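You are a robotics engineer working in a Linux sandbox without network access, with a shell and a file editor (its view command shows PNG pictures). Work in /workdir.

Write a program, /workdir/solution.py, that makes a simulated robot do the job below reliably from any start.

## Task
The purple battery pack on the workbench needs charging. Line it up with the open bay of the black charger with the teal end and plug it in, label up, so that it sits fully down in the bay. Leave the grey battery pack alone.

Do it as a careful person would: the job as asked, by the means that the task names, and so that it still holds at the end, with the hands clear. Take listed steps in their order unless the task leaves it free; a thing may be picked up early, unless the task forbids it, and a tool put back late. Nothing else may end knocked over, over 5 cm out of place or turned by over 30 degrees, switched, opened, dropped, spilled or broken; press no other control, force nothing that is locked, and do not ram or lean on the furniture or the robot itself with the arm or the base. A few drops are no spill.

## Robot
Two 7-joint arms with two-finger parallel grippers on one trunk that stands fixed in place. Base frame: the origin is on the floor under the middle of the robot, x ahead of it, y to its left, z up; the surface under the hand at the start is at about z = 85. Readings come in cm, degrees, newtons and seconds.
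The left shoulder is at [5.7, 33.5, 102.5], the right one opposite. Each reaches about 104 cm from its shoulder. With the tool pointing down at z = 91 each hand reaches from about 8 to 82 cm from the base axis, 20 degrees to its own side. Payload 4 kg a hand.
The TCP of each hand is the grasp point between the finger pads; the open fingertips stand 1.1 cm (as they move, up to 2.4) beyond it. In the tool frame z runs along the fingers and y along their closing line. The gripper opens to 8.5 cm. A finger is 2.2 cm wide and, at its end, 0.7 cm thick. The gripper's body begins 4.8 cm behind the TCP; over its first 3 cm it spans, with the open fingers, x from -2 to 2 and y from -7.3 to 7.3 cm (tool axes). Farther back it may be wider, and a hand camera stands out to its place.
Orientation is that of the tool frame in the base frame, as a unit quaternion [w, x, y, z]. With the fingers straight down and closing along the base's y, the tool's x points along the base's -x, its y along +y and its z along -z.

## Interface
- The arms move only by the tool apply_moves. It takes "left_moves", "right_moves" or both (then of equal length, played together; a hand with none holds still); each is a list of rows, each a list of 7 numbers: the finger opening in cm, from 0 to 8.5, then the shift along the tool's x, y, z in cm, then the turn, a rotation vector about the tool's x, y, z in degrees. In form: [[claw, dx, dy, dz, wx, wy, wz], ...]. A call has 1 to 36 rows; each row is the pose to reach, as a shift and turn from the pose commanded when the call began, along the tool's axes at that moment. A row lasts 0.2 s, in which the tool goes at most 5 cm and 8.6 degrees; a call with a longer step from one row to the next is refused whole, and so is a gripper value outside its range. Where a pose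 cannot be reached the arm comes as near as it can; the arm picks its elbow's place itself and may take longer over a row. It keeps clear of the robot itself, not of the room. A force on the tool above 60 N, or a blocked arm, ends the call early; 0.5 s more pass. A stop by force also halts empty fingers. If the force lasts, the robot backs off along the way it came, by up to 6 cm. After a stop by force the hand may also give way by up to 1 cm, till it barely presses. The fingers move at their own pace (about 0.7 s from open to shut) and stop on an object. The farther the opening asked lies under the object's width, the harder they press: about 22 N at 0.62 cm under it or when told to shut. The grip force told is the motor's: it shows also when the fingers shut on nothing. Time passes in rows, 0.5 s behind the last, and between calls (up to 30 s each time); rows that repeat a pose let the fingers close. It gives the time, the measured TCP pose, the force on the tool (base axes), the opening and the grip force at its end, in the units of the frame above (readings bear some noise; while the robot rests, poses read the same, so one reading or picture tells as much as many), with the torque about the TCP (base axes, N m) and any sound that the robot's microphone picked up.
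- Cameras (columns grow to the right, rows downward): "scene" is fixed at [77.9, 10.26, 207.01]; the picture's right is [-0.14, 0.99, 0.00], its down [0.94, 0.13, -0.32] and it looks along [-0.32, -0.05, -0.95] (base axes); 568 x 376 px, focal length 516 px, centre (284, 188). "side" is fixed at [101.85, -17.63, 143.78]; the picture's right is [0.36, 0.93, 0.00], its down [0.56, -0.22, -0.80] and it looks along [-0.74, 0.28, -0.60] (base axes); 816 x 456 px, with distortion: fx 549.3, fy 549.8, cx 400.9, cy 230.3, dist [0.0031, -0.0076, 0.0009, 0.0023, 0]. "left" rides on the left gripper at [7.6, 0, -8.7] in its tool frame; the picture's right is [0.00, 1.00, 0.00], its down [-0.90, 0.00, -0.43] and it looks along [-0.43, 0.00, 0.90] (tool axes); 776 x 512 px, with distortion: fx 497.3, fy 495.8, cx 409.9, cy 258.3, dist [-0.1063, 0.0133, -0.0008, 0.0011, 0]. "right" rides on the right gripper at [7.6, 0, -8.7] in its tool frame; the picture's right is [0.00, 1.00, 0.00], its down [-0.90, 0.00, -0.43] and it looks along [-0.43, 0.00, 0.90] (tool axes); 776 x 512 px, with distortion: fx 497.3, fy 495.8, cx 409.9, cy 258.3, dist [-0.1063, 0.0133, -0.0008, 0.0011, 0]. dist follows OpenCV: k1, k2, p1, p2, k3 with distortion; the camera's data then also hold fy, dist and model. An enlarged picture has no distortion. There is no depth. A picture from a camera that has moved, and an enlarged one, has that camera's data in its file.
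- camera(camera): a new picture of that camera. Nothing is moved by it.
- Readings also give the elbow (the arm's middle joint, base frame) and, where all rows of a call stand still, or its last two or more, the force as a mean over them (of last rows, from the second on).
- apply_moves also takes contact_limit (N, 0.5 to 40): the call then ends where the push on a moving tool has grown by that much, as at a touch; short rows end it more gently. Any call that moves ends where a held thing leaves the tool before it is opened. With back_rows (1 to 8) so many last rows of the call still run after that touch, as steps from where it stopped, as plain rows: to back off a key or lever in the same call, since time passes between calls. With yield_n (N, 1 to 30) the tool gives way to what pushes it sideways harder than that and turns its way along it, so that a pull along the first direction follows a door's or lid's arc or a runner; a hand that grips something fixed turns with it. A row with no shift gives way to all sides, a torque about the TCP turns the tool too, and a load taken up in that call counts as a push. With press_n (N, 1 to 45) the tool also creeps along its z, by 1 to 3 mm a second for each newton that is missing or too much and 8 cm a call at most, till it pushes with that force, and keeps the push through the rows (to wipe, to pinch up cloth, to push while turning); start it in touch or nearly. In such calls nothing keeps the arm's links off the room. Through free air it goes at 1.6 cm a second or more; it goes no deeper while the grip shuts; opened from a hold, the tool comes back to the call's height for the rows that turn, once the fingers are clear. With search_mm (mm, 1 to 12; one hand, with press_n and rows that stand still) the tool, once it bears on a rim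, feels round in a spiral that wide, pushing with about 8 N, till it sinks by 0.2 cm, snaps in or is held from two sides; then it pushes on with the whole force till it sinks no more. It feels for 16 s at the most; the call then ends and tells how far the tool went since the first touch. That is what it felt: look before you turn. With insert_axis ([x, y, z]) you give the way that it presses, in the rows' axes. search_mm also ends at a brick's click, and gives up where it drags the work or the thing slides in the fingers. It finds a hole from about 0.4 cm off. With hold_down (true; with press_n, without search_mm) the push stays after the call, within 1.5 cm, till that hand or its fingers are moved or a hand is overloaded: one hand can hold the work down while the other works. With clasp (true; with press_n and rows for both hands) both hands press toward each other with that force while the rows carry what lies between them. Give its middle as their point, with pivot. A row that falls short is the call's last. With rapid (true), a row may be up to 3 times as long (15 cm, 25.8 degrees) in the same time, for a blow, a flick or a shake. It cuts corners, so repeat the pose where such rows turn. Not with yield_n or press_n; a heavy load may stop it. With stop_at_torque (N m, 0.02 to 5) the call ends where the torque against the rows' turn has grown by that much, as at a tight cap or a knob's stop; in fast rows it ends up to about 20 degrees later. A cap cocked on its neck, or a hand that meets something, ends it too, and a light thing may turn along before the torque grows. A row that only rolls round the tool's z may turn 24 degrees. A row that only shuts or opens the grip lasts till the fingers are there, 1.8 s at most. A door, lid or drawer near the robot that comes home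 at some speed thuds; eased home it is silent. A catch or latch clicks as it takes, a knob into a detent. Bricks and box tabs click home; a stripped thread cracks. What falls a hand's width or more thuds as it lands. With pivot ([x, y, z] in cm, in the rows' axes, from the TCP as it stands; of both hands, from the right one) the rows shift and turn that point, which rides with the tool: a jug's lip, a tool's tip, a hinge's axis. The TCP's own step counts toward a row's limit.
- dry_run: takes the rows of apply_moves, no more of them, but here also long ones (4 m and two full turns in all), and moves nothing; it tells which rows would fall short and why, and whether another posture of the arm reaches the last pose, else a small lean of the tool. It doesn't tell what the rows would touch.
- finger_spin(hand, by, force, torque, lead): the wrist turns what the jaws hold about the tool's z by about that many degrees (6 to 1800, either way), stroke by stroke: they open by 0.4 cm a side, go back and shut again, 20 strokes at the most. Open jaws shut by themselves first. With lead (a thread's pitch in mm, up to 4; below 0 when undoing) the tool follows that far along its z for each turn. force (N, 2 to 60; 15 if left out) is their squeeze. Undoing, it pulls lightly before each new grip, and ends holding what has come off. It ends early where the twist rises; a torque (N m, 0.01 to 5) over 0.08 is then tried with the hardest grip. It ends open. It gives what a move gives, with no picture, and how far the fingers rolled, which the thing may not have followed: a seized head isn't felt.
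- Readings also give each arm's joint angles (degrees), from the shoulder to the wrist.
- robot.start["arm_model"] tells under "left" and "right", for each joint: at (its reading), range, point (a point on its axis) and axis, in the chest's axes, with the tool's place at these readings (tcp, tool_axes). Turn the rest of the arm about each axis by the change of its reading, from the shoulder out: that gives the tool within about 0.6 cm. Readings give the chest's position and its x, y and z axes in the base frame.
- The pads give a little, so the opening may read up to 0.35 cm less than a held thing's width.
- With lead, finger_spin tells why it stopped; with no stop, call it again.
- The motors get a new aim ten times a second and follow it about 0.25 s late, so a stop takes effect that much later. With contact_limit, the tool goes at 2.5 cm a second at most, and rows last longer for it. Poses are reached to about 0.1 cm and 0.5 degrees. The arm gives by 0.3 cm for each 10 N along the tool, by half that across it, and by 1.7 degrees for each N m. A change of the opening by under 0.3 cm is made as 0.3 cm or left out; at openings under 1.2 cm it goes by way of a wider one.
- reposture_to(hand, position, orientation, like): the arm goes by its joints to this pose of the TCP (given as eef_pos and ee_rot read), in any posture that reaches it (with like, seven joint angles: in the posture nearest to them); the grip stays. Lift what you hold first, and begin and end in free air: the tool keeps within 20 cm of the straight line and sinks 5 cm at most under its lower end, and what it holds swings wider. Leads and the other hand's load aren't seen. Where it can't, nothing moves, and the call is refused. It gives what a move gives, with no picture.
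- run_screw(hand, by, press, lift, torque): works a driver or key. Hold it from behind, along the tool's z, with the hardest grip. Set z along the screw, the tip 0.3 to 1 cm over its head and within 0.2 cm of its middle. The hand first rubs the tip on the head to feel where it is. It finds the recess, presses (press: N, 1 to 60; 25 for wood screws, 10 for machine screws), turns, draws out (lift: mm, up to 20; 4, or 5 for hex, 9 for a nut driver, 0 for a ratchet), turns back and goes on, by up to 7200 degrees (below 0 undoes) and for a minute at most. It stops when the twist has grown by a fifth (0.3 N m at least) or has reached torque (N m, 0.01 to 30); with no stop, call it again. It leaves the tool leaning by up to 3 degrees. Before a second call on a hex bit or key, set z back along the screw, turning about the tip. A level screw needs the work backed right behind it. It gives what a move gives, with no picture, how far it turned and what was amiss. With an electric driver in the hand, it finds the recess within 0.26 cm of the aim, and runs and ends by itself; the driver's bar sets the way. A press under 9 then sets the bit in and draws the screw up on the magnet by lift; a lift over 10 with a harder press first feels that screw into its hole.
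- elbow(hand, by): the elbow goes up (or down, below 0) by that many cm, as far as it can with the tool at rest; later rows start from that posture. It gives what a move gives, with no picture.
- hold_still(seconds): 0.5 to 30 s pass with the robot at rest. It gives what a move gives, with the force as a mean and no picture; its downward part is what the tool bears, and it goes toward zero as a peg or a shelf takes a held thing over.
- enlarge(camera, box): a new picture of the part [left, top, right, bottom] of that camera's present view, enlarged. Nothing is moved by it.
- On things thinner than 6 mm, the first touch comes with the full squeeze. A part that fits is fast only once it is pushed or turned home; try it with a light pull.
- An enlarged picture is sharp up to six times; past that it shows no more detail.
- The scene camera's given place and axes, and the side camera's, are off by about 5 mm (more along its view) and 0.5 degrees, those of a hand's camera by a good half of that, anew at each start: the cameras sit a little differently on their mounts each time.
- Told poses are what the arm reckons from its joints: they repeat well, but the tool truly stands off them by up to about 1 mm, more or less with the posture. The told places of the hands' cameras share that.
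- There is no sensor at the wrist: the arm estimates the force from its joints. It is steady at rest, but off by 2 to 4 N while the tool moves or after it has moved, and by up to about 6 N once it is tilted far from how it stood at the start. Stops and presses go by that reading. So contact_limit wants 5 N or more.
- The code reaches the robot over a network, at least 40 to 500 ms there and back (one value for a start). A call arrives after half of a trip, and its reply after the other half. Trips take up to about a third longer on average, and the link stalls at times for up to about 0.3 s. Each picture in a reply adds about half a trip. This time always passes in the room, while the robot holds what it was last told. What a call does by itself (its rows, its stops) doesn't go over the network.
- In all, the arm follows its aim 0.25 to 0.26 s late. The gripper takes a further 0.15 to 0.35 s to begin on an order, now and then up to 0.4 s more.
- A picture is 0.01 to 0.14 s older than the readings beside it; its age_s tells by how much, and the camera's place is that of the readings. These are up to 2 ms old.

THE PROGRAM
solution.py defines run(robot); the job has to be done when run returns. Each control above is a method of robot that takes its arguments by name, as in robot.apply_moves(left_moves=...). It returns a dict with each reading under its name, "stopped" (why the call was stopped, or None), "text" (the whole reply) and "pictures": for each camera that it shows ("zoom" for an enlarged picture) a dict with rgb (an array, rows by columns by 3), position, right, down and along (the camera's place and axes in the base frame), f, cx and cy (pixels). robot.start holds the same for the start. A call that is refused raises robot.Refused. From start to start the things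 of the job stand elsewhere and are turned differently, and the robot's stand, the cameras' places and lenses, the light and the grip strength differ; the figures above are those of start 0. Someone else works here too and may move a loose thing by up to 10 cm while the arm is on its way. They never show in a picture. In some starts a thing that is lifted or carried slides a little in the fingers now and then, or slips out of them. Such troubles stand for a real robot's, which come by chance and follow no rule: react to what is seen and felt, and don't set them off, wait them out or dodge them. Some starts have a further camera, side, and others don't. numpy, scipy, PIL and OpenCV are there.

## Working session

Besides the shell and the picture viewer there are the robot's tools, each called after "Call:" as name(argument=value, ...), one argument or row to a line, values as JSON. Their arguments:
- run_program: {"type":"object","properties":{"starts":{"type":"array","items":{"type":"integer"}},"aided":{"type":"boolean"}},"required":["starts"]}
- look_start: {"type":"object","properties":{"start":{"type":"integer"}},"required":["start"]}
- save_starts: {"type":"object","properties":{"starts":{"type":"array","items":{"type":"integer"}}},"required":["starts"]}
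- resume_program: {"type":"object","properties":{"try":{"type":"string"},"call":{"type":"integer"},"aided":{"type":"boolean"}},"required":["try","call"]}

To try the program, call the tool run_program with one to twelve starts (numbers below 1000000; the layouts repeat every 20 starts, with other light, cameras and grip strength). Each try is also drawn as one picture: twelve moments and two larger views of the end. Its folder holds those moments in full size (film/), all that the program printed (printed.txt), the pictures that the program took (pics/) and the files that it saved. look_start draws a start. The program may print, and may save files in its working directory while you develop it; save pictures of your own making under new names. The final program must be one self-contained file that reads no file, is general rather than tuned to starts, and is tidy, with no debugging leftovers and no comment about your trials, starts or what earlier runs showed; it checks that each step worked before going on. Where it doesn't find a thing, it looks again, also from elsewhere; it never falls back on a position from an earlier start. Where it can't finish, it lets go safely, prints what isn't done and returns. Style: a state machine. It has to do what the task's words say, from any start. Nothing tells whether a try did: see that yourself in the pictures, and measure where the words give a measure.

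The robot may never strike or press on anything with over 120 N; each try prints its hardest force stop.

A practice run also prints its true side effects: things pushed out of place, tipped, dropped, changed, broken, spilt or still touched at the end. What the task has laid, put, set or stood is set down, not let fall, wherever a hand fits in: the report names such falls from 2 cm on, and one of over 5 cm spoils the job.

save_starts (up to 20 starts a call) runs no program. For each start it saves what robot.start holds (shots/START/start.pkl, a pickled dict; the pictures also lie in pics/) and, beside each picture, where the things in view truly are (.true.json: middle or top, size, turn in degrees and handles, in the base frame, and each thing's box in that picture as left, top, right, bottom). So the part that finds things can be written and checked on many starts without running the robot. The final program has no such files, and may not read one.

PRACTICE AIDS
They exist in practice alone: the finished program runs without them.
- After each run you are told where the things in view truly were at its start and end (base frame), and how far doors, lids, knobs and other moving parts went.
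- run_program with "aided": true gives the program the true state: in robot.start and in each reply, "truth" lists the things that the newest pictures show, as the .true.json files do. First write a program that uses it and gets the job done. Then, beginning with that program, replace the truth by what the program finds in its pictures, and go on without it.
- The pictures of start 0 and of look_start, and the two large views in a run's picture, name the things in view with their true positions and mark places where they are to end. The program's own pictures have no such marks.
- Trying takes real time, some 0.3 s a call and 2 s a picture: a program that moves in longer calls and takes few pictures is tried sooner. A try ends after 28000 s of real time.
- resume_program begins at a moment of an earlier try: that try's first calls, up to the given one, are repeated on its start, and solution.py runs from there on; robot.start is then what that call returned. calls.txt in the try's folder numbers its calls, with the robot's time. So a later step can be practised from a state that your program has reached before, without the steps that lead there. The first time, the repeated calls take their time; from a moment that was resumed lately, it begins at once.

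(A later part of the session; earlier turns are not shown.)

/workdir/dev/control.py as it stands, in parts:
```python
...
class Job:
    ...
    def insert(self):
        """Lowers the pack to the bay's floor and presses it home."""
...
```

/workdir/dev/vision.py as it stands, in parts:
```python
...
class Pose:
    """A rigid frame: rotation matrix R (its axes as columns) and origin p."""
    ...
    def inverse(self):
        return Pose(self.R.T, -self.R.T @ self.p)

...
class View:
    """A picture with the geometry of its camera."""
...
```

Call:
run_program(
  starts=[0,15,19,10],
)

```text
start 0: the program ran to its end; ended at 410 s after 185 calls; force stops 0; side effects: none; picture: runs/004_start0/film.png
truly, at the start (base frame, cm): purple battery pack middle [63.6, -0.2, 87.7], turned 4.0 degrees; charger bay top [48.0, 2.0, 88.0], turned 90.0 degrees; disc sander plug middle [35.2, 37.0, 97.0], turned 90.0 degrees; disc sander middle [63.5, 31.7, 97.6], turned 90.0 degrees; sanding disc middle [65.9, 31.0, 99.5], turned to -0.0 degrees (shut 0.0, open 360.0); oil jug middle [51.0, -18.0, 90.5], turned -180.0 degrees; battery charger plug middle [35.2, 11.0, 97.0], turned 90.0 degrees; disc sander cord middle [40.0, 34.8, 87.2]; new deal batten middle [40.0, -27.0, 86.7], turned 90.0 degrees; beeswax block middle [58.0, -10.0, 86.1], turned 90.0 degrees; battery charger cord middle [38.2, 8.3, 87.4]; battery charger middle [50.0, 2.0, 87.7], turned 90.0 degrees; hand brush middle [65.5, -24.9, 88.9], turned 90.0 degrees; oil pot middle [54.0, -33.0, 87.5], turned 90.0 degrees; scouring sponge middle [73.0, -10.0, 86.6]; stirring stick middle [76.0, 11.5, 85.2], turned 90.0 degrees
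truly, at the end (base frame, cm): purple battery pack middle [61.3, -0.6, 87.7], turned 2.0 degrees; charger bay top [48.0, 2.0, 88.0], turned 90.0 degrees; disc sander plug middle [35.2, 37.0, 97.0], turned 90.0 degrees; battery charger plug middle [35.2, 11.0, 97.0], turned 90.0 degrees; disc sander cord middle [40.0, 34.8, 87.2]; new deal batten middle [40.0, -27.0, 86.7], turned 90.0 degrees; disc sander middle [63.5, 31.7, 97.6], turned 90.0 degrees; sanding disc middle [65.9, 31.0, 99.5], turned to -0.0 degrees (shut 0.0, open 360.0); oil jug middle [51.0, -18.0, 90.5], turned -180.0 degrees; oil pot middle [54.0, -33.0, 87.5], turned 90.0 degrees; battery charger cord middle [38.2, 8.3, 87.4]; rough pine board middle [50.0, -55.0, 85.9], turned 90.0 degrees; hand brush middle [65.5, -24.9, 88.9], turned 90.0 degrees
truly, parts that move: sanding disc turns from 0 (shut) to 360 (open) degrees: -0 at the start, -0 to -0 on the way, -0 at the end
ow 2 (left hand): the force on the tool changed by as much as was asked; the commanded pose now lies on the row's line, as far along as the tool got []
    between [61.31 -1.19 90.39] [ -0.    0.1 -88.2]
    370.5 left [61.14, -0.9, 94.44] 91.6 8.52 [-1.0, 1.0, 0.5] [14.1, 46.4, -19.5, 61.1, -4.0, 64.8, 63.1] None []
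State: plan
    grip ('right', 0, 30) 5.5
    373.1 left [48.75, 2.01, 110.5] 91.6 8.52 [-1.2, 1.0, -0.9] [11.4, 24.0, -22.9, 70.6, -7.8, 76.3, 57.8] None []
    374.8 left [48.75, 2.01, 116.48] 91.6 8.52 [-0.6, 1.0, -0.6] [12.8, 24.2, -22.8, 59.2, -7.4, 87.1, 55.1] None []
    378.4 left [36.0, 34.02, 120.47] 34.9 8.52 [-1.3, 0.6, 1.0] [-21.7, -0.3, -19.0, 77.6, -0.4, 102.8, 147.7] None []
State: sight_charger
    382.4 right [48.71, 1.99, 110.5] 0.1 8.52 [-1.4, -2.0, 1.0] [29.3, 37.1, -25.5, 46.1, 15.5, 99.4, 132.5] None []
    384.4 right [56.4, 2.04, 101.86] -0.3 8.52 [-0.7, -1.2, 1.9] [26.5, 47.5, -24.2, 42.3, 17.3, 92.8, 137.1] None []
    charger [55.49  1.77 91.02] [-0.  -0.1  0.1]
State: approach
    390.1 right [48.7, 1.68, 103.02] -88.3 8.52 [-1.3, -1.1, 1.0] [9.8, 26.7, -21.7, 84.6, -20.2, 57.9, 72.5] None []
    392.1 right [58.91, -0.18, 97.62] -88.1 8.52 [-0.4, -2.3, 1.1] [8.3, 40.6, -18.5, 70.4, -18.4, 61.0, 78.2] None []
    394.7 right [61.25, -0.77, 94.58] -88.1 8.52 [-2.1, -0.7, 2.4] [7.7, 45.0, -18.3, 67.8, -17.9, 60.0, 80.0] None []
    pack [61.15 -1.5  90.69] [ -0.3  -0.  -88.2]
    396.6 right [61.08, -1.03, 94.88] -88.1 8.52 [-0.8, -2.0, 1.0] [7.5, 44.8, -18.3, 67.6, -18.0, 60.9, 79.9] None []
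    pack [61.13 -1.51 90.68] [ -0.3  -0.2 -88.1]
State: grasp
    399.8 right [61.12, -1.05, 91.97] -88.1 8.52 [-1.5, -0.3, 3.9] [6.7, 46.9, -19.0, 69.8, -18.2, 57.4, 81.7] stopped in row 2 (right hand): the force on the tool changed by as much as was asked; the commanded pose now lies on the row's line, as far along as the tool got []
    between [61.18 -1.51 90.68] [ -0.1  -0.  -88.2]
    401.8 right [61.06, -1.08, 94.86] -88.0 8.52 [-1.2, 0.0, -1.0] [7.2, 44.6, -18.7, 68.1, -17.6, 60.3, 79.9] None []
State: give_up
    404.4 right [48.65, 1.89, 111.02] -88.0 8.52 [0.4, -1.9, 1.3] [10.8, 24.1, -21.4, 73.4, -18.8, 70.4, 66.7] None []
    405.8 right [48.68, 1.88, 116.47] -88.0 8.52 [-0.7, 0.3, 1.2] [11.7, 23.8, -21.2, 63.8, -17.9, 79.4, 62.8] None []
    409.7 right [35.83, -33.98, 120.58] -35.3 8.52 [-0.7, 0.3, -1.9] [-19.1, -0.7, -16.4, 77.8, -0.3, 102.8, 147.3] None []
Not done: the purple pack is not seated in the charger.

start 15: the program ran to its end; ended at 69 s after 48 calls; force stops 0; side effects: none; picture: runs/004_start15/film.png
truly, at the start (base frame, cm): purple battery pack middle [65.4, -8.0, 87.7], turned 9.0 degrees; charger bay top [48.1, -8.0, 88.0], turned 90.0 degrees; disc sander plug middle [35.2, 27.0, 97.0], turned 90.0 degrees; battery charger plug middle [35.2, 1.0, 97.0], turned 90.0 degrees; disc sander middle [63.5, 21.7, 97.6], turned 90.0 degrees; sanding disc middle [66.0, 21.0, 99.5], turned to -0.0 degrees (shut 0.0, open 360.0); oil jug middle [51.0, -28.0, 90.5], turned -180.0 degrees; disc sander cord middle [40.0, 24.8, 87.2]; new deal batten middle [40.0, -37.0, 86.7], turned 90.0 degrees; battery charger cord middle [38.2, -1.7, 87.4]; battery charger middle [50.0, -8.0, 87.7], turned 90.0 degrees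; beeswax block middle [58.0, -20.0, 86.1], turned 90.0 degrees; oil pot middle [54.0, -43.0, 87.5], turned 90.0 degrees; hand brush middle [65.5, -34.9, 88.9], turned 90.0 degrees; stirring stick middle [76.0, 1.5, 85.2], turned 90.0 degrees
truly, at the end (base frame, cm): purple battery pack middle [48.2, -8.2, 90.8], turned 90.0 degrees; charger bay top [48.1, -8.0, 88.0], turned 90.0 degrees; disc sander plug middle [35.2, 27.0, 97.0], turned 90.0 degrees; new deal batten middle [40.0, -37.0, 86.7], turned 90.0 degrees; oil jug middle [51.0, -28.0, 90.5], turned -180.0 degrees; disc sander cord middle [40.0, 24.8, 87.2]; disc sander middle [63.5, 21.7, 97.6], turned 90.0 degrees; sanding disc middle [66.0, 21.0, 99.5], turned to -0.0 degrees (shut 0.0, open 360.0); oil pot middle [54.0, -43.0, 87.5], turned 90.0 degrees; battery charger plug middle [35.2, 1.0, 97.0], turned 90.0 degrees; hand brush middle [65.5, -34.9, 88.9], turned 90.0 degrees; beeswax block middle [58.0, -20.0, 86.1], turned 90.0 degrees; battery charger middle [50.0, -8.0, 87.7], turned 90.0 degrees
truly, parts that move: sanding disc turns from 0 (shut) to 360 (open) degrees: -0 at the start, -0 to -0 on the way, -0 at the end; moisture meter key slides from 0 (shut) to 2 (open) mm: -0 at the start, -0 to -0 on the way, -0 at the end
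0.1  0.3] in grip [-0.21  0.01 -1.48] [ 0.2 -1.4  0.1]
    off [ 0.09 -0.2  -0.  ] [-0.1  0.1  0. ] charger [55.38 -8.17 90.18] [-0.  -0.   0.2]
    45.8 right [48.44, -8.19, 96.84] -179.9 6.61 [-0.1, -1.8, -4.6] [38.8, 29.4, 14.3, 82.4, -7.8, 70.5, -23.4] None []
    held [48.75 -8.37 96.05] [-0.1  0.1  0.3] in grip [-0.21  0.01 -1.48] [ 0.2 -1.4  0.1]
    off [ 0.14 -0.19 -0.02] [-0.1  0.1  0. ] charger [55.4  -8.15 90.17] [-0.   0.   0.3]
    47.0 right [48.44, -8.19, 96.86] -179.9 6.61 [0.3, -1.8, -4.4] [38.8, 29.4, 14.3, 82.4, -7.8, 70.5, -23.4] None []
    held [48.76 -8.37 96.06] [-0.1  0.1  0.3] in grip [-0.21  0.01 -1.48] [ 0.2 -1.4  0.1]
    off [ 0.14 -0.19 -0.01] [-0.1  0.1  0. ] charger [55.4  -8.15 90.17] [-0.   0.   0.3]
    48.1 right [48.44, -8.19, 96.85] -179.9 6.61 [0.1, -1.8, -4.6] [38.8, 29.4, 14.3, 82.4, -7.8, 70.5, -23.4] None []
State: insert
    50.8 right [48.45, -8.21, 93.97] -179.9 6.61 [1.8, -0.6, -4.0] [38.5, 31.0, 13.8, 85.4, -8.2, 66.0, -22.9] stopped in row 10 (right hand): the force on the tool changed by as much as was asked; the commanded pose now lies on the row's line, as far along as the tool got []
    held [48.76 -8.38 93.19] [-0.   0.2  0.3] in grip [-0.21  0.01 -1.48] [ 0.2 -1.3  0.1]
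    off [ 0.14 -0.2   0.01] [-0.   0.2  0. ]
    53.1 right [48.46, -8.21, 93.97] -179.9 6.61 [-1.9, -3.0, 12.2] [38.4, 31.0, 13.7, 85.3, -8.2, 65.9, -22.9] None []
State: release
    55.7 right [48.46, -8.21, 93.96] -179.9 8.53 [2.2, -0.6, -2.1] [38.4, 31.0, 13.7, 85.3, -8.2, 66.0, -23.0] None []
    57.1 right [48.44, -8.18, 97.62] -179.9 8.53 [1.3, -1.2, 0.0] [38.5, 29.0, 13.8, 81.5, -7.5, 71.7, -23.6] None []
State: verify
    58.3 right [47.19, -8.31, 102.66] -179.9 8.53 [-0.8, -1.4, 0.1] [39.8, 24.5, 14.0, 79.2, -5.9, 77.0, -25.6] None []
    pack [48.78 -8.39 93.19] [0.2 0.1 0.4]
    59.9 right [54.88, -8.25, 102.5] -179.9 8.53 [1.4, -2.2, 0.2] [33.8, 34.3, 14.0, 63.2, -7.9, 83.5, -21.2] None []
    final [ 0.16 -0.17 -0.02] [0.  0.  0.2] charger [55.39 -8.2  90.21] [0.  0.1 0.2]
State: finish
    61.6 right [48.57, -8.26, 110.2] -179.4 8.53 [1.5, -1.7, -0.5] [37.8, 25.1, 13.6, 64.3, -5.7, 91.3, -24.9] None []
    63.0 right [48.56, -8.31, 116.49] -179.4 8.53 [2.2, 0.8, 0.4] [36.6, 26.2, 13.5, 50.8, -6.1, 103.6, -25.3] None []
    68.6 right [35.91, -33.93, 120.39] -35.1 8.53 [2.2, -0.4, -0.7] [6.0, -1.5, 7.7, 79.1, 0.2, 102.1, 146.6] None []
The purple pack sits fully down in the charger, label up, its arrow to the teal end.

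start 19: the program ran to its end; ended at 65 s after 47 calls; force stops 0; side effects: none; picture: runs/004_start19/film.png
truly, at the start (base frame, cm): purple battery pack middle [67.4, -0.6, 87.7], turned 128.0 degrees; charger bay top [48.0, -3.0, 88.0], turned 90.0 degrees; battery charger plug middle [35.2, 6.0, 97.0], turned 90.0 degrees; disc sander plug middle [35.2, 32.0, 97.0], turned 90.0 degrees; disc sander middle [63.5, 26.6, 97.6], turned 90.0 degrees; disc sander cord middle [40.1, 29.8, 87.2]; sanding disc middle [66.0, 26.0, 99.5], turned to -0.0 degrees (shut 0.0, open 360.0); battery charger cord middle [38.2, 3.2, 87.4]; oil jug middle [51.0, -23.0, 90.5], turned -180.0 degrees; new deal batten middle [40.0, -32.0, 86.7], turned 90.0 degrees; battery charger middle [50.0, -3.0, 87.7], turned 90.0 degrees; beeswax block middle [58.0, -15.0, 86.1], turned 90.0 degrees; oil pot middle [54.0, -38.0, 87.5], turned 90.0 degrees; hand brush middle [65.5, -30.0, 88.9], turned 90.0 degrees; stirring stick middle [76.0, 6.5, 85.2], turned 90.0 degrees; scouring sponge middle [73.0, -15.0, 86.6]
truly, at the end (base frame, cm): purple battery pack middle [48.1, -3.2, 90.8], turned 90.0 degrees; charger bay top [48.1, -3.0, 88.0], turned 90.0 degrees; disc sander plug middle [35.2, 32.0, 97.0], turned 90.0 degrees; disc sander cord middle [40.1, 29.8, 87.2]; new deal batten middle [40.0, -32.0, 86.7], turned 90.0 degrees; oil jug middle [51.0, -23.0, 90.5], turned -180.0 degrees; disc sander middle [63.5, 26.6, 97.6], turned 90.0 degrees; battery charger plug middle [35.2, 6.0, 97.0], turned 90.0 degrees; sanding disc middle [66.0, 26.0, 99.5], turned to -0.0 degrees (shut 0.0, open 360.0); oil pot middle [54.0, -38.0, 87.5], turned 90.0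 degrees; hand brush middle [65.5, -30.0, 88.9], turned 90.0 degrees
truly, parts that move: sanding disc turns from 0 (shut) to 360 (open) degrees: -0 at the start, -0 to -0 on the way, -0 at the end; moisture meter key slides from 0 (shut) to 2 (open) mm: -0 at the start, -0 to -0 on the way, -0 at the end
.5] in grip [-0.01  0.02 -0.05] [ 0.1 -0.2  0.1]
    off [-0.02 -0.19  0.01] [-0.1  0.4  0.4] charger [55.73 -3.13 91.2 ] [-0.  -0.   0.1]
    40.6 right [48.57, -3.12, 96.58] 179.9 6.61 [2.6, -0.4, -4.0] [20.5, 30.1, -28.4, 86.4, 23.8, 61.5, -55.4] None []
    held [49.05 -3.29 97.12] [ 0.1 -0.1 -0. ] in grip [-0.01  0.02 -0.05] [ 0.1 -0.2  0.1]
    off [ 0.08 -0.14  0.04] [ 0.1 -0.1 -0.2] charger [55.75 -3.13 91.18] [-0.   0.   0.2]
    41.9 right [48.57, -3.12, 96.57] 179.9 6.61 [2.5, -0.4, -4.1] [20.5, 30.1, -28.4, 86.4, 23.8, 61.5, -55.5] None []
    held [49.05 -3.3  97.11] [ 0.1 -0.1 -0. ] in grip [-0.01  0.02 -0.05] [ 0.1 -0.2  0.1]
    off [ 0.08 -0.15  0.03] [ 0.1 -0.1 -0.2] charger [55.75 -3.13 91.19] [-0.   0.   0.1]
    43.2 right [48.6, -3.24, 96.49] -179.5 6.61 [1.3, -0.4, -3.4] [20.3, 30.0, -28.6, 86.7, 23.9, 61.2, -54.9] None []
State: insert
    46.0 right [48.48, -3.13, 93.6] 179.9 6.61 [1.2, 0.7, -2.5] [21.6, 31.6, -27.0, 89.7, 25.3, 56.9, -57.4] stopped in row 10 (right hand): the force on the tool changed by as much as was asked; the commanded pose now lies on the row's line, as far along as the tool got []
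    held [48.91 -3.29 94.12] [-0.1 -0.3 -0.1] in grip [-0.01  0.02 -0.05] [ 0.1 -0.2  0.1]
    off [-0.05 -0.15 -0.07] [-0.1 -0.3 -0.2]
    48.5 right [48.51, -3.12, 93.6] 179.9 6.61 [-0.8, -2.1, 9.2] [21.6, 31.7, -26.9, 89.6, 25.3, 56.9, -57.4] None []
State: release
    51.2 right [48.51, -3.12, 93.6] 179.9 8.51 [1.3, 0.0, 0.6] [21.7, 31.6, -26.9, 89.6, 25.3, 56.9, -57.4] None []
    52.6 right [48.49, -3.17, 97.37] 179.9 8.51 [1.4, 0.5, 0.2] [21.2, 29.3, -27.7, 85.9, 23.2, 62.4, -55.0] None []
State: verify
    54.0 right [47.47, -3.24, 103.67] 179.9 8.51 [1.9, -0.1, -1.2] [19.0, 31.4, -29.8, 69.8, 15.2, 82.5, -47.1] None []
    pack [49.14 -3.34 94.07] [ 0.2 -0.4 -0.1]
    55.7 right [55.26, -3.12, 103.48] -179.7 8.51 [1.1, 0.0, -0.5] [19.8, 41.0, -27.2, 52.7, 17.5, 89.6, -40.7] None []
    final [ 0.03 -0.2  -0.01] [ 0.   0.  -0.1] charger [55.89 -3.13 91.08] [-0.   0.   0.1]
State: finish
    57.8 right [49.04, -3.21, 111.17] -179.7 8.51 [1.1, 2.1, 0.6] [20.6, 32.9, -30.3, 53.4, 16.1, 97.1, -44.4] None []
    59.0 right [49.08, -3.27, 116.38] -179.7 8.51 [-0.2, 0.5, -0.7] [23.7, 34.3, -29.2, 40.5, 16.8, 108.0, -42.8] None []
    64.7 right [36.0, -33.92, 120.59] -34.9 8.51 [1.1, 0.5, -0.6] [-49.1, 0.6, -46.8, 76.8, 0.2, 102.9, 147.4] None []
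The purple pack sits fully down in the charger, label up, its arrow to the teal end.

start 10: the program ran to its end; ended at 56 s after 38 calls; force stops 0; side effects: none; picture: runs/004_start10/film.png
truly, at the start (base frame, cm): purple battery pack middle [60.9, -3.9, 87.7], turned 38.0 degrees; charger bay top [43.1, -3.0, 88.0], turned 90.0 degrees; battery charger plug middle [30.2, 6.0, 97.0], turned 90.0 degrees; oil jug middle [46.0, -23.0, 90.5], turned -180.0 degrees; disc sander plug middle [30.2, 32.0, 97.0], turned 90.0 degrees; new deal batten middle [35.0, -32.0, 86.7], turned 90.0 degrees; battery charger cord middle [33.2, 3.3, 87.4]; beeswax block middle [53.0, -15.0, 86.1], turned 90.0 degrees; hand brush middle [60.5, -29.9, 88.9], turned 90.0 degrees; disc sander middle [58.5, 26.7, 97.6], turned 90.0 degrees; battery charger middle [45.0, -3.0, 87.7], turned 90.0 degrees; oil pot middle [49.0, -38.0, 87.5], turned 90.0 degrees; sanding disc middle [60.9, 26.0, 99.5], turned to -0.0 degrees (shut 0.0, open 360.0); disc sander cord middle [35.0, 29.8, 87.2]; scouring sponge middle [68.0, -15.0, 86.6]; paint brush middle [69.0, -31.0, 85.8], turned 90.0 degrees
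truly, at the end (base frame, cm): purple battery pack middle [43.0, -3.0, 90.8], turned 90.0 degrees; charger bay top [43.1, -3.0, 88.0], turned 90.0 degrees; disc sander plug middle [30.2, 32.0, 97.0], turned 90.0 degrees; disc sander middle [58.5, 26.7, 97.6], turned 90.0 degrees; sanding disc middle [60.9, 26.0, 99.5], turned to -0.0 degrees (shut 0.0, open 360.0); disc sander cord middle [35.0, 29.8, 87.2]; oil jug middle [46.0, -23.0, 90.5], turned -180.0 degrees; new deal batten middle [35.0, -32.0, 86.7], turned 90.0 degrees; oil pot middle [49.0, -38.0, 87.5], turned 90.0 degrees; battery charger plug middle [30.2, 6.0, 97.0], turned 90.0 degrees; hand brush middle [60.5, -29.9, 88.9], turned 90.0 degrees; beeswax block middle [53.0, -15.0, 86.1], turned 90.0 degrees; rough pine board middle [45.0, -60.0, 85.9], turned 90.0 degrees
truly, parts that move: sanding disc turns from 0 (shut) to 360 (open) degrees: -0 at the start, -0 to -0 on the way, -0 at the end; moisture meter key slides from 0 (shut) to 2 (open) mm: -0 at the start, -0 to -0 on the way, -0 at the end
 in grip [ 0.1  -0.04  0.02] [ 0.1 -0.2  0.1]
    29.6 right [58.11, -4.11, 96.72] 127.8 6.6 [-0.7, 1.7, -6.8] [19.6, 44.9, -21.6, 56.5, 15.1, 81.1, -89.9] None []
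    held [58.26 -4.54 97.46] [ -0.   -0.  -52.1] in grip [ 0.1  -0.04  0.03] [ 0.1 -0.1  0.1]
    32.4 right [43.08, -3.04, 96.71] -180.0 6.6 [-0.3, 1.9, -5.2] [15.8, 31.6, -37.2, 85.7, 19.8, 69.6, -56.0] None []
State: align
    held [43.46 -3.14 97.44] [ 0.  -0.1 -0. ] in grip [ 0.09 -0.04  0.02] [ 0.2 -0.   0.1]
    off [-0.15 -0.02  1.29] [ 0.  -0.1 -0.2] charger [50.39 -3.1  90.26] [0.  0.  0.2]
    33.9 right [43.12, -3.05, 95.44] 179.9 6.6 [0.0, 0.2, -5.6] [16.1, 32.4, -36.7, 86.9, 20.3, 67.7, -56.4] None []
    held [43.52 -3.16 96.17] [-0.  -0.  -0.1] in grip [ 0.09 -0.04  0.02] [ 0.2 -0.   0.1]
    off [-0.09 -0.02  0.01] [-0.  -0.  -0.2] charger [50.39 -3.11 90.26] [-0.  -0.   0.2]
State: insert
    36.8 right [43.1, -3.03, 92.53] -179.7 6.6 [0.0, -0.4, -5.4] [16.7, 34.0, -35.5, 90.0, 21.5, 63.0, -57.2] stopped in row 10 (right hand): the force on the tool changed by as much as was asked; the commanded pose now lies on the row's line, as far along as the tool got []
    held [43.48 -3.16 93.24] [0.1 0.  0.3] in grip [ 0.1  -0.04  0.02] [0.2 0.2 0.1]
    off [-0.13 -0.03 -0.02] [0.1 0.  0.2]
    39.2 right [43.12, -3.0, 92.52] -179.7 6.6 [-2.6, -4.0, 11.1] [16.8, 34.0, -35.3, 90.0, 21.5, 62.9, -57.1] None []
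State: release
    41.4 right [43.13, -3.0, 92.53] -179.7 8.52 [1.0, -0.4, -1.9] [16.8, 33.9, -35.2, 90.0, 21.4, 62.9, -57.1] None []
    42.8 right [43.06, -3.05, 96.19] -179.7 8.52 [0.6, 0.4, -2.3] [16.4, 31.4, -36.0, 86.6, 19.4, 68.2, -55.4] None []
State: verify
    44.2 right [42.05, -3.12, 102.73] -179.7 8.52 [0.7, -0.7, -2.9] [16.6, 27.2, -36.8, 80.2, 16.4, 77.9, -53.5] None []
    pack [43.55 -3.12 93.25] [-0.1  0.4  0.3]
    46.6 right [49.82, -3.19, 102.68] -179.7 8.52 [1.2, 0.8, -2.3] [15.8, 35.9, -35.6, 66.1, 19.7, 83.9, -47.9] None []
    final [-0.06  0.05 -0.  ] [0. 0. 0.] charger [50.39 -3.13 90.25] [ 0.  -0.   0.3]
State: finish
    49.4 right [43.59, -3.11, 110.19] -179.8 8.52 [0.1, 0.5, -1.8] [17.4, 27.4, -37.0, 65.7, 15.7, 91.8, -50.4] None []
    50.8 right [43.61, -3.09, 116.5] -179.8 8.52 [1.8, 1.1, -2.5] [20.7, 27.9, -36.0, 52.5, 16.1, 103.7, -49.2] None []
    56.4 right [35.78, -33.9, 120.5] -35.3 8.52 [1.3, -0.4, -2.7] [-56.1, 0.2, -53.6, 77.2, 0.4, 102.7, 147.2] None []
The purple pack sits fully down in the charger, label up, its arrow to the teal end.
```

```bash
cd /workdir; cut -c1-210 runs/004_start0/printed.txt | head -75; cut -c1-200 runs/004_start15/printed.txt | head -52
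```

```text
State: survey
    1.4 right [43.32, -15.33, 116.53] 0.1 8.52 [0.6, -0.2, -1.9] [2.3, 16.7, -33.8, 67.7, 9.3, 98.1, 146.4] None []
    4.1 right [36.02, -33.99, 120.52] -35.2 8.52 [-0.7, -0.4, -0.4] [-20.7, -0.4, -18.1, 77.6, -0.2, 102.7, 147.4] None []
    5.7 left [47.5, 26.37, 116.57] -0.0 8.52 [-0.5, 0.9, 0.5] [-26.3, 23.9, -60.1, 65.6, 20.9, 101.2, 152.7] None []
    8.0 left [36.02, 34.02, 120.5] 34.7 8.52 [0.2, 0.5, -0.1] [-54.5, 0.5, -52.1, 77.0, 0.3, 102.6, 147.8] None []
    pack [63.44  0.35 90.68] [ -0.   -0.  -86.2] charger [55.08  2.93 90.65] [-0.  0.  0.]
State: plan
    grip ('right', 180, 0) 0.0
State: sight_charger
    14.4 right [48.24, 2.9, 110.47] -179.8 8.52 [-0.4, -0.2, 1.3] [35.6, 36.4, -11.8, 45.1, 7.2, 99.5, -43.8] None []
    16.3 right [54.17, 2.89, 102.1] -180.0 8.52 [0.6, -1.3, 0.1] [32.4, 43.3, -10.9, 47.6, 7.5, 89.4, -40.4] None []
    charger [55.01  2.16 91.08] [0.  0.2 0.1]
State: approach
    21.0 right [48.22, 2.13, 103.09] 94.0 8.52 [0.9, -1.4, 1.1] [42.5, 33.8, 5.6, 62.5, -3.1, 83.4, -123.4] None []
    23.0 right [60.41, 0.92, 97.43] 93.6 8.52 [-1.0, -0.7, -0.5] [33.8, 51.0, 6.5, 40.0, -5.2, 89.3, -116.0] None []
    25.7 right [63.38, 0.78, 94.47] 93.7 8.52 [-0.7, -2.2, 1.2] [32.0, 56.8, 6.6, 33.4, -5.6, 90.2, -114.7] None []
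    pack [63.76 -0.37 90.89] [  0.4   0.  -85.8]
    27.7 right [63.74, 0.12, 94.71] 94.5 8.52 [-1.8, 0.4, 0.2] [31.7, 56.2, 6.7, 34.2, -5.2, 89.5, -113.4] None []
    pack [63.76 -0.35 90.86] [  0.2   0.1 -85.9]
State: grasp
    31.1 right [63.72, 0.01, 90.13] 94.0 8.52 [-0.2, -1.8, 1.2] [31.8, 57.4, 6.7, 40.0, -5.5, 83.1, -113.4] None []
    between [63.72 -0.34 90.87] [  0.4   0.  -85.9]
    33.7 right [63.67, 0.04, 90.19] 94.1 6.6 [-0.1, -2.8, 0.0] [31.6, 57.1, 6.5, 40.5, -5.7, 82.8, -113.2] None []
State: carry
    held [63.75 -0.39 90.88] [  0.3   0.  -85.9] in grip [-0.03  0.2  -0.03] [ 0.8 -0.  -0. ]
    36.6 right [63.52, -0.01, 97.71] 94.0 0.0 [-1.6, -0.5, -0.2] [31.2, 56.5, 6.9, 28.1, -5.9, 95.8, -113.9] stopped in row 6 (right hand): the held thing left the tool; the commanded pose is now the measured o
State: recover
    37.9 right [63.56, 0.0, 99.64] 94.0 0.0 [0.8, 0.5, 1.5] [30.9, 57.4, 7.0, 22.4, -6.1, 100.5, -114.2] None []
    40.6 right [63.55, 0.01, 99.65] 94.0 8.52 [0.7, 0.4, 1.3] [30.9, 57.5, 7.0, 22.4, -6.1, 100.5, -114.2] None []
State: relocate
    43.8 right [58.91, 0.57, 101.12] 94.0 8.52 [-0.2, -1.3, 0.9] [34.5, 48.1, 7.1, 39.2, -5.4, 93.1, -116.0] None []
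    pack [61.44 -0.77 90.9 ] [  0.3  -0.  -88.3]
State: plan
    grip ('right', 180, 0) -1.5
State: approach
    48.3 right [61.39, -0.32, 94.71] 91.9 8.52 [-0.1, -0.4, 0.1] [32.8, 52.0, 7.4, 43.1, -6.0, 85.5, -115.7] None []
    pack [61.42 -0.78 90.89] [  0.3  -0.  -88.2]
State: grasp
    51.5 right [61.49, -0.32, 91.6] 91.5 8.52 [1.9, -1.1, 3.2] [33.1, 52.5, 7.6, 47.7, -6.2, 80.1, -115.9] stopped in row 2 (right hand): the force on the tool changed by as much as was asked; the commanded pos
    between [61.42 -0.78 90.83] [  0.3  -0.  -88.3]
    53.4 right [61.36, -0.32, 94.69] 92.1 8.52 [-1.0, -1.6, -0.6] [33.1, 51.6, 7.7, 44.0, -6.1, 84.7, -115.6] None []
State: plan
    grip ('right', 0, 0) 1.0
State: sight_charger
    56.0 right [48.26, 2.13, 111.12] 92.1 8.52 [-0.1, -1.7, -0.8] [43.1, 34.5, 8.3, 46.6, -4.7, 99.2, -124.9] None []
    61.5 right [48.26, 2.13, 111.1] -133.8 8.52 [0.1, -1.1, 0.6] [32.5, 36.0, -17.5, 45.4, 10.0, 99.9, 1.1] None []
    66.9 right [48.3, 2.12, 111.09] 0.1 8.52 [-0.8, -1.6, -0.3] [23.1, 39.8, -45.0, 45.7, 27.6, 101.9, 125.9] None []
    68.9 right [55.86, 2.25, 102.47] 0.1 8.52 [0.7, -0.7, 1.4] [22.3, 50.0, -42.0, 41.7, 31.0, 96.1, 131.3] None []
    charger [55.46  1.76 91.02] [-0.  -0.1  0.2]
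State: approach
    73.5 right [48.66, 1.75, 103.03] -88.4 8.52 [0.0, -1.3, 0.3] [26.8, 36.9, -25.6, 60.7, 15.1, 85.6, 42.7] None []
    75.6 right [58.91, 0.05, 97.7] -88.4 8.52 [-1.2, -0.1, 1.6] [23.3, 49.8, -24.9, 45.6, 18.9, 87.7, 50.9] None []
    78.2 right [61.39, -0.31, 94.74] -87.7 8.52 [-1.9, -1.8, 0.7] [22.7, 53.5, -24.3, 43.5, 19.6, 85.6, 53.0] None []
    pack [61.14 -1.27 90.9 ] [ -0.1  -0.1 -88.3]
    80.2 right [61.13, -0.87, 94.7] -88.5 8.52 [-0.7, -1.1, 0.4] [21.9, 52.8, -24.4, 44.9, 19.2, 85.1, 52.6] None []
    pack [61.14 -1.29 90.89] [ -0.4  -0.1 -88.3]
State: grasp
    83.4 right [61.16, -0.83, 91.57] -88.5 8.52 [-0.6, -2.5, 2.2] [21.5, 54.0, -24.1, 48.4, 19.3, 80.8, 52.0] stopped in row 2 (right hand): the force on the tool changed by as much as was asked; the commanded 
    between [61.14 -1.3  90.89] [ -0.3  -0.1 -88.3]
    85.6 right [61.04, -0.88, 94.77] -88.5 8.52 [0.3, 0.7, -0.6] [21.9, 52.6, -24.2, 45.2, 18.9, 85.0, 52.6] None []
State: plan
    grip ('left', 180, 0) 1.0
    88.2 right [48.59, 1.66, 110.96] -88.5 8.52 [0.4, -2.2, 0.8] [28.6, 36.3, -26.0, 46.7, 15.4, 99.2, 44.0] None []
    89.8 right [48.58, 1.74, 116.42] -88.5 8.52 [-0.5, -1.8, -0.1] [32.2, 38.9, -24.8, 30.8, 16.7, 111.8, 45.9] None []
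    93.7 right [36.14, -34.08, 120.61] -34.7 8.52 [1.1, 0.1, -0.6] [-24.0, -0.2, -21.6, 77.2, 0.2, 102.8, 147.7] None []
State: sight_charger
    99.5 left [48.93, 1.81, 110.97] -179.2 8.52 [-0.7, 0.3, 0.5] [22.2, 34.3, -31.1, 51.5, 17.1, 98.0, -47.0] None []
    101.4 left [54.78, 1.72, 102.44] -179.8 8.52 [0.0, 0.6, 0.1] [20.6, 42.1, -28.9, 53.0, 18.9, 88.8, -43.5] None []
    charger [55.47  1.97 90.49] [ 0.   0.  -0.1]
State: approach
    106.2 left [48.72, 1.98, 102.5] 91.6 8.52 [-0.1, -0.5, -0.1] [10.8, 39.5, -51.5, 67.3, 29.9, 85.8, 31.2] None []
    108.2 left [58.55, -0.35, 97.63] 91.6 8.52 [0.1, 1.1, 0.0] [17.8, 53.6, -45.5, 45.7, 35.1, 90.9, 39.8] None []
    110.8 left [61.18, -0.82, 94.68] 91.7 8.52 [-0.7, 0.1, 0.6] [18.7, 57.9, -44.2, 41.1, 35.9, 89.9, 42.3] None []
    pack [61.32 -1.19 90.34] [  0.1   0.1 -88.4]
    112.7 left [61.33, -0.79, 94.13] 91.8 8.52 [-0.7, 1.0, 0.0] [18.9, 58.2, -43.8, 41.4, 36.3, 89.4, 42.0] None []
State: survey
    1.1 right [37.68, -26.42, 116.42] -0.0 8.53 [1.0, -2.6, -1.4] [121.4, -27.6, 71.4, 85.0, 26.9, 103.0, 134.3] None []
    3.1 right [36.0, -33.98, 120.54] -35.0 8.53 [0.5, 0.2, 0.4] [100.6, -23.1, 67.1, 79.8, 22.4, 108.0, 117.1] None []
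    9.5 left [43.61, 14.52, 116.47] 0.1 8.53 [-0.6, 0.6, -0.6] [8.5, 16.6, -26.0, 66.7, 7.3, 98.1, 147.4] None []
    12.0 left [36.04, 34.08, 120.41] 34.9 8.53 [-0.3, -0.1, -1.7] [-13.4, -0.8, -10.7, 78.2, -0.3, 102.3, 147.8] None []
    pack [65.67 -8.09 90.75] [ -0.   -0.  -81.1] charger [55.46 -7.74 90.69] [-0.   0.   0.3]
State: plan
    grip ('right', 180, 0) 0.0
State: sight_charger
    17.8 right [48.59, -7.75, 110.77] -179.5 8.53 [1.2, -2.6, -0.7] [39.4, 25.6, 16.4, 62.7, -7.4, 92.6, -24.4] None []
    19.3 right [54.6, -7.92, 102.05] -179.9 8.53 [0.3, -1.2, 0.4] [35.3, 34.3, 15.8, 64.3, -8.8, 82.6, -21.0] None []
    charger [55.39 -8.2  90.23] [0.  0.  0.2]
State: approach
    23.1 right [48.68, -8.2, 102.38] 98.9 8.53 [0.1, -1.8, -1.1] [51.3, 28.4, 35.3, 77.4, -16.3, 79.2, -97.4] None []
    25.1 right [62.17, -7.81, 97.43] 99.0 8.53 [1.6, -1.3, -0.3] [36.2, 47.7, 31.9, 50.8, -23.1, 86.5, -93.0] None []
    27.7 right [65.63, -7.6, 94.53] 99.0 8.53 [2.2, -1.6, -0.4] [33.0, 54.1, 31.1, 42.4, -24.3, 88.1, -93.6] None []
    pack [65.46 -8.56 90.06] [  0.1  -0.1 -81.2]
    29.1 right [65.37, -8.21, 93.94] 98.5 8.53 [1.4, -2.1, 0.0] [33.0, 53.2, 31.0, 45.6, -24.5, 85.9, -92.9] None []
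    pack [65.46 -8.52 90.05] [ -0.1   0.1 -81.2]
State: grasp
    31.9 right [65.39, -8.14, 89.33] 99.0 8.53 [1.6, -0.5, -0.9] [33.7, 55.0, 30.2, 50.7, -24.8, 79.4, -91.4] None []
    between [65.45 -8.53 90.06] [ -0.1  -0.  -81.2]
    34.4 right [65.41, -8.14, 89.37] 99.0 6.61 [2.1, -0.1, -0.6] [33.7, 55.0, 30.2, 50.7, -24.8, 79.4, -91.3] None []
State: carry
    held [65.41 -8.54 90.05] [  0.1  -0.  -81.1] in grip [-0.16  0.01  0.02] [ 0.1 -0.1 -0.1]
    36.4 right [65.38, -8.23, 96.68] 99.0 6.61 [0.7, -0.7, -3.3] [32.0, 52.6, 30.4, 41.3, -23.8, 90.2, -93.6] None []
    held [65.4  -8.65 97.36] [  0.   -0.  -81.1] in grip [-0.17  0.01  0.01] [ 0.1 -0.1 -0.1]
    37.5 right [63.36, -8.44, 96.74] 99.0 6.61 [2.3, -1.6, -4.6] [34.4, 49.1, 30.7, 49.0, -22.8, 86.6, -92.7] None []
    held [63.36 -8.85 97.41] [  0.   -0.  -81.1] in grip [-0.17  0.01  0.01] [ 0.1 -0.1 -0.1]
    41.2 right [48.29, -8.15, 96.73] -179.9 6.61 [1.1, -1.7, -3.3] [39.5, 28.5, 14.5, 84.2, -7.3, 68.4, -23.9] None []
State: align
    held [48.63 -8.32 96.43] [-0.  -0.8  0.2] in grip [-0.21  0.01 -0.98] [ 0.1 -0.9  0.1]
    off [ 0.02 -0.13  0.34] [-0.  -0.8 -0. ] charger [55.39 -8.16 90.19] [0.  0.  0.3]
    42.4 right [48.44, -8.26, 96.3] -179.9 6.61 [1.3, -1.3, -3.3] [39.0, 29.3, 14.4, 83.5, -7.7, 69.0, -23.4] None []
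    held [48.75 -8.45 95.52] [-0.  -0.4  0.3] in grip [-0.21  0.01 -1.48] [ 0.2 -1.4  0.1]
    off [ 0.15 -0.23 -0.56] [-0.  -0.4 -0. ] charger [55.38 -8.18 90.18] [-0.  -0.   0.3]
    43.5 right [48.39, -8.2, 96.88] -179.4 6.61 [1.3, -2.3, -4.1] [38.8, 29.3, 14.2, 82.5, -7.7, 70.5, -22.9] None []
    held [48.67 -8.4  96.09] [-0.1  0.1  0.8] in grip [-0.21  0.01 -1.48] [ 0.2 -1.4  0.1]
    off [ 0.08 -0.19  0.01] [-0.1  0.1  0.5] charger [55.37 -8.18 90.18] [0.  0.  0.3]
    44.7 right [48.39, -8.2, 96.87] -179.9 6.61 [0.8, -2.1, -4.6] [38.8, 29.3, 14.3, 82.5, -7.8, 70.5, -23.4] None []
    held [48.68 -8.4  96.08] [-0.1  0.1  0.3] in grip [-0.21  0.01 -1.48] [ 0.2 -1.4  0.1]
    off [ 0.09 -0.2  -0.  ] [-0.1  0.1  0. ] charger [55.38 -8.17 90.18] [-0.  -0.   0.2]
    45.8 right [48.44, -8.19, 96.84] -179.9 6.61 [-0.1, -1.8, -4.6] [38.8, 29.4, 14.3, 82.4, -7.8, 70.5, -23.4] None []
    held [48.75 -8.37 96.05] [-0.1  0.1  0.3] in grip [-0.21  0.01 -1.48] [ 0.2 -1.4  0.1]
    off [ 0.14 -0.19 -0.02] [-0.1  0.1  0. ] charger [55.4  -8.15 90.17] [-0.   0.   0.3]
    47.0 right [48.44, -8.19, 96.86] -179.9 6.61 [0.3, -1.8, -4.4] [38.8, 29.4, 14.3, 82.4, -7.8, 70.5, -23.4] None []
    held [48.76 -8.37 96.06] [-0.1  0.1  0.3] in grip [-0.21  0.01 -1.48] [ 0.2 -1.4  0.1]
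    off [ 0.14 -0.19 -0.01] [-0.1  0.1  0. ] charger [55.4  -8.15 90.17] [-0.   0.   0.3]
    48.1 right [48.44, -8.19, 96.85] -179.9 6.61 [0.1, -1.8, -4.6] [38.8, 29.4, 14.3, 82.4, -7.8, 70.5, -23.4] None []
State: insert
    50.8 right [48.45, -8.21, 93.97] -179.9 6.61 [1.8, -0.6, -4.0] [38.5, 31.0, 13.8, 85.4, -8.2, 66.0, -22.9] stopped in row 10 (right hand): the force on the tool changed by as much as was asked; th
    held [48.76 -8.38 93.19] [-0.   0.2  0.3] in grip [-0.21  0.01 -1.48] [ 0.2 -1.3  0.1]
```

View /workdir/runs/004_start0/film.png

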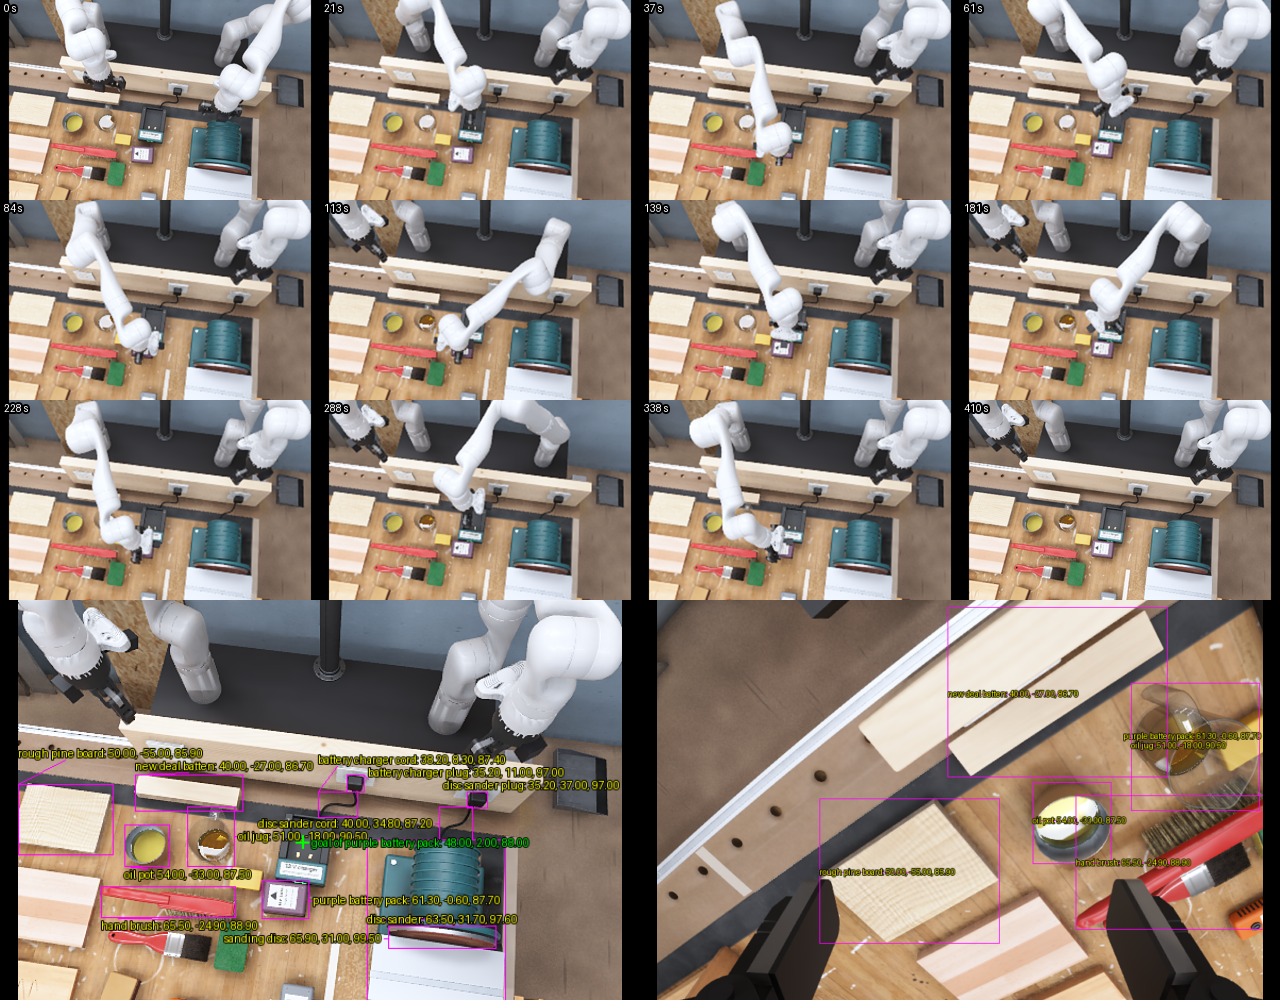

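```bash
cd /workdir; cat > /tmp/t.py <<'E'
import sys,pickle,time,json,glob; sys.path.insert(0,'dev')
from vision import *
np.set_printoptions(precision=2,suppress=True,linewidth=150)
e=lambda P: Rotation.from_matrix(P.R).as_euler('xyz',degrees=True)
for i in (15,10,0):
    s=pickle.load(open(f'shots/{i}/start.pkl','rb'))
    T=Pose(Rotation.from_quat(np.roll(s['right_ee_rot'],-1)).as_matrix(),s['right_eef_pos'])
    m=T.inverse()*View(s['pictures']['right']).pose; print('start',i,m.p,e(m))
    for t,p,pose,tr in pickle.load(open(f'runs/003_start{i}/log.pkl','rb')):
        m=Pose(pose[1],pose[0]).inverse()*View(p['right']).pose; print('  ',m.p,e(m))
E
python3 /tmp/t.py; P=runs/004_start0/pics; ls $P | head -40
```

```text
start 15 [ 7.56 -0.1  -8.63] [-25.42   0.    90.05]
   [ 7.58 -0.06 -8.63] [-25.49  -0.06  90.05]
   [ 7.56 -0.08 -8.62] [-25.54   0.02  89.99]
   [ 7.58 -0.09 -8.59] [-25.47  -0.08  89.99]
   [ 7.57 -0.08 -8.62] [-25.47  -0.11  89.94]
   [ 7.53 -0.03 -8.58] [-25.61  -0.    90.12]
   [ 7.54  0.06 -8.63] [-25.53  -0.02  89.94]
   [ 7.62  0.1  -8.63] [-25.55   0.04  89.92]
   [ 7.63  0.1  -8.61] [-25.51  -0.05  89.95]
   [ 7.69  0.07 -8.65] [-25.57   0.05  89.95]
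   [ 7.75 -0.07 -8.61] [-25.55   0.01  90.05]
start 10 [ 7.71 -0.05 -8.62] [-25.56   0.02  89.92]
   [ 7.68 -0.07 -8.59] [-25.52   0.02  90.02]
   [ 7.69 -0.02 -8.66] [-25.49   0.    89.94]
   [ 7.72 -0.06 -8.62] [-25.48   0.01  89.92]
   [ 7.71 -0.05 -8.66] [-25.51   0.03  90.03]
   [ 7.62 -0.04 -8.62] [-25.57   0.04  90.02]
   [ 7.6  -0.08 -8.64] [-25.49   0.07  89.95]
   [ 7.59  0.04 -8.62] [-25.45   0.05  89.91]
   [ 7.57  0.07 -8.64] [-25.56   0.03  89.97]
   [ 7.55  0.05 -8.62] [-25.45  -0.09  89.98]
   [ 7.68  0.08 -8.61] [-25.48  -0.06  89.92]
start 0 [ 7.66 -0.07 -8.63] [-25.42  -0.15  89.96]
   [ 7.64 -0.1  -8.62] [-25.52  -0.01  89.96]
   [ 7.65 -0.06 -8.67] [-25.43  -0.02  89.96]
   [ 7.66 -0.03 -8.58] [-25.48  -0.13  89.95]
   [ 7.73 -0.07 -8.57] [-25.4   -0.06  89.96]
   [ 7.55  0.   -8.62] [-25.52  -0.05  89.91]
   [ 7.55 -0.02 -8.61] [-25.54  -0.07  89.98]
   [ 7.56  0.07 -8.6 ] [-25.51   0.18  89.89]
   [ 7.62  0.07 -8.62] [-25.57   0.09  89.9 ]
   [ 7.64  0.09 -8.59] [-25.58   0.06  89.95]
   [ 7.72  0.02 -8.6 ] [-25.42   0.01  89.89]
000_left.json
000_left.png
000_right.json
000_right.png
000_scene.json
000_scene.png
000_side.json
000_side.png
006_scene.json
006_scene.png
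010_right.json
010_right.png
015_right.json
015_right.png
018_right.json
018_right.png
021_right.json
021_right.png
023_right.json
023_right.png
031_right.json
031_right.png
034_right.json
034_right.png
036_right.json
036_right.png
045_right.json
045_right.png
050_right.json
050_right.png
053_right.json
053_right.png
055_right.json
055_right.png
065_left.json
065_left.png
070_left.json
070_left.png
073_left.json
073_left.png
```

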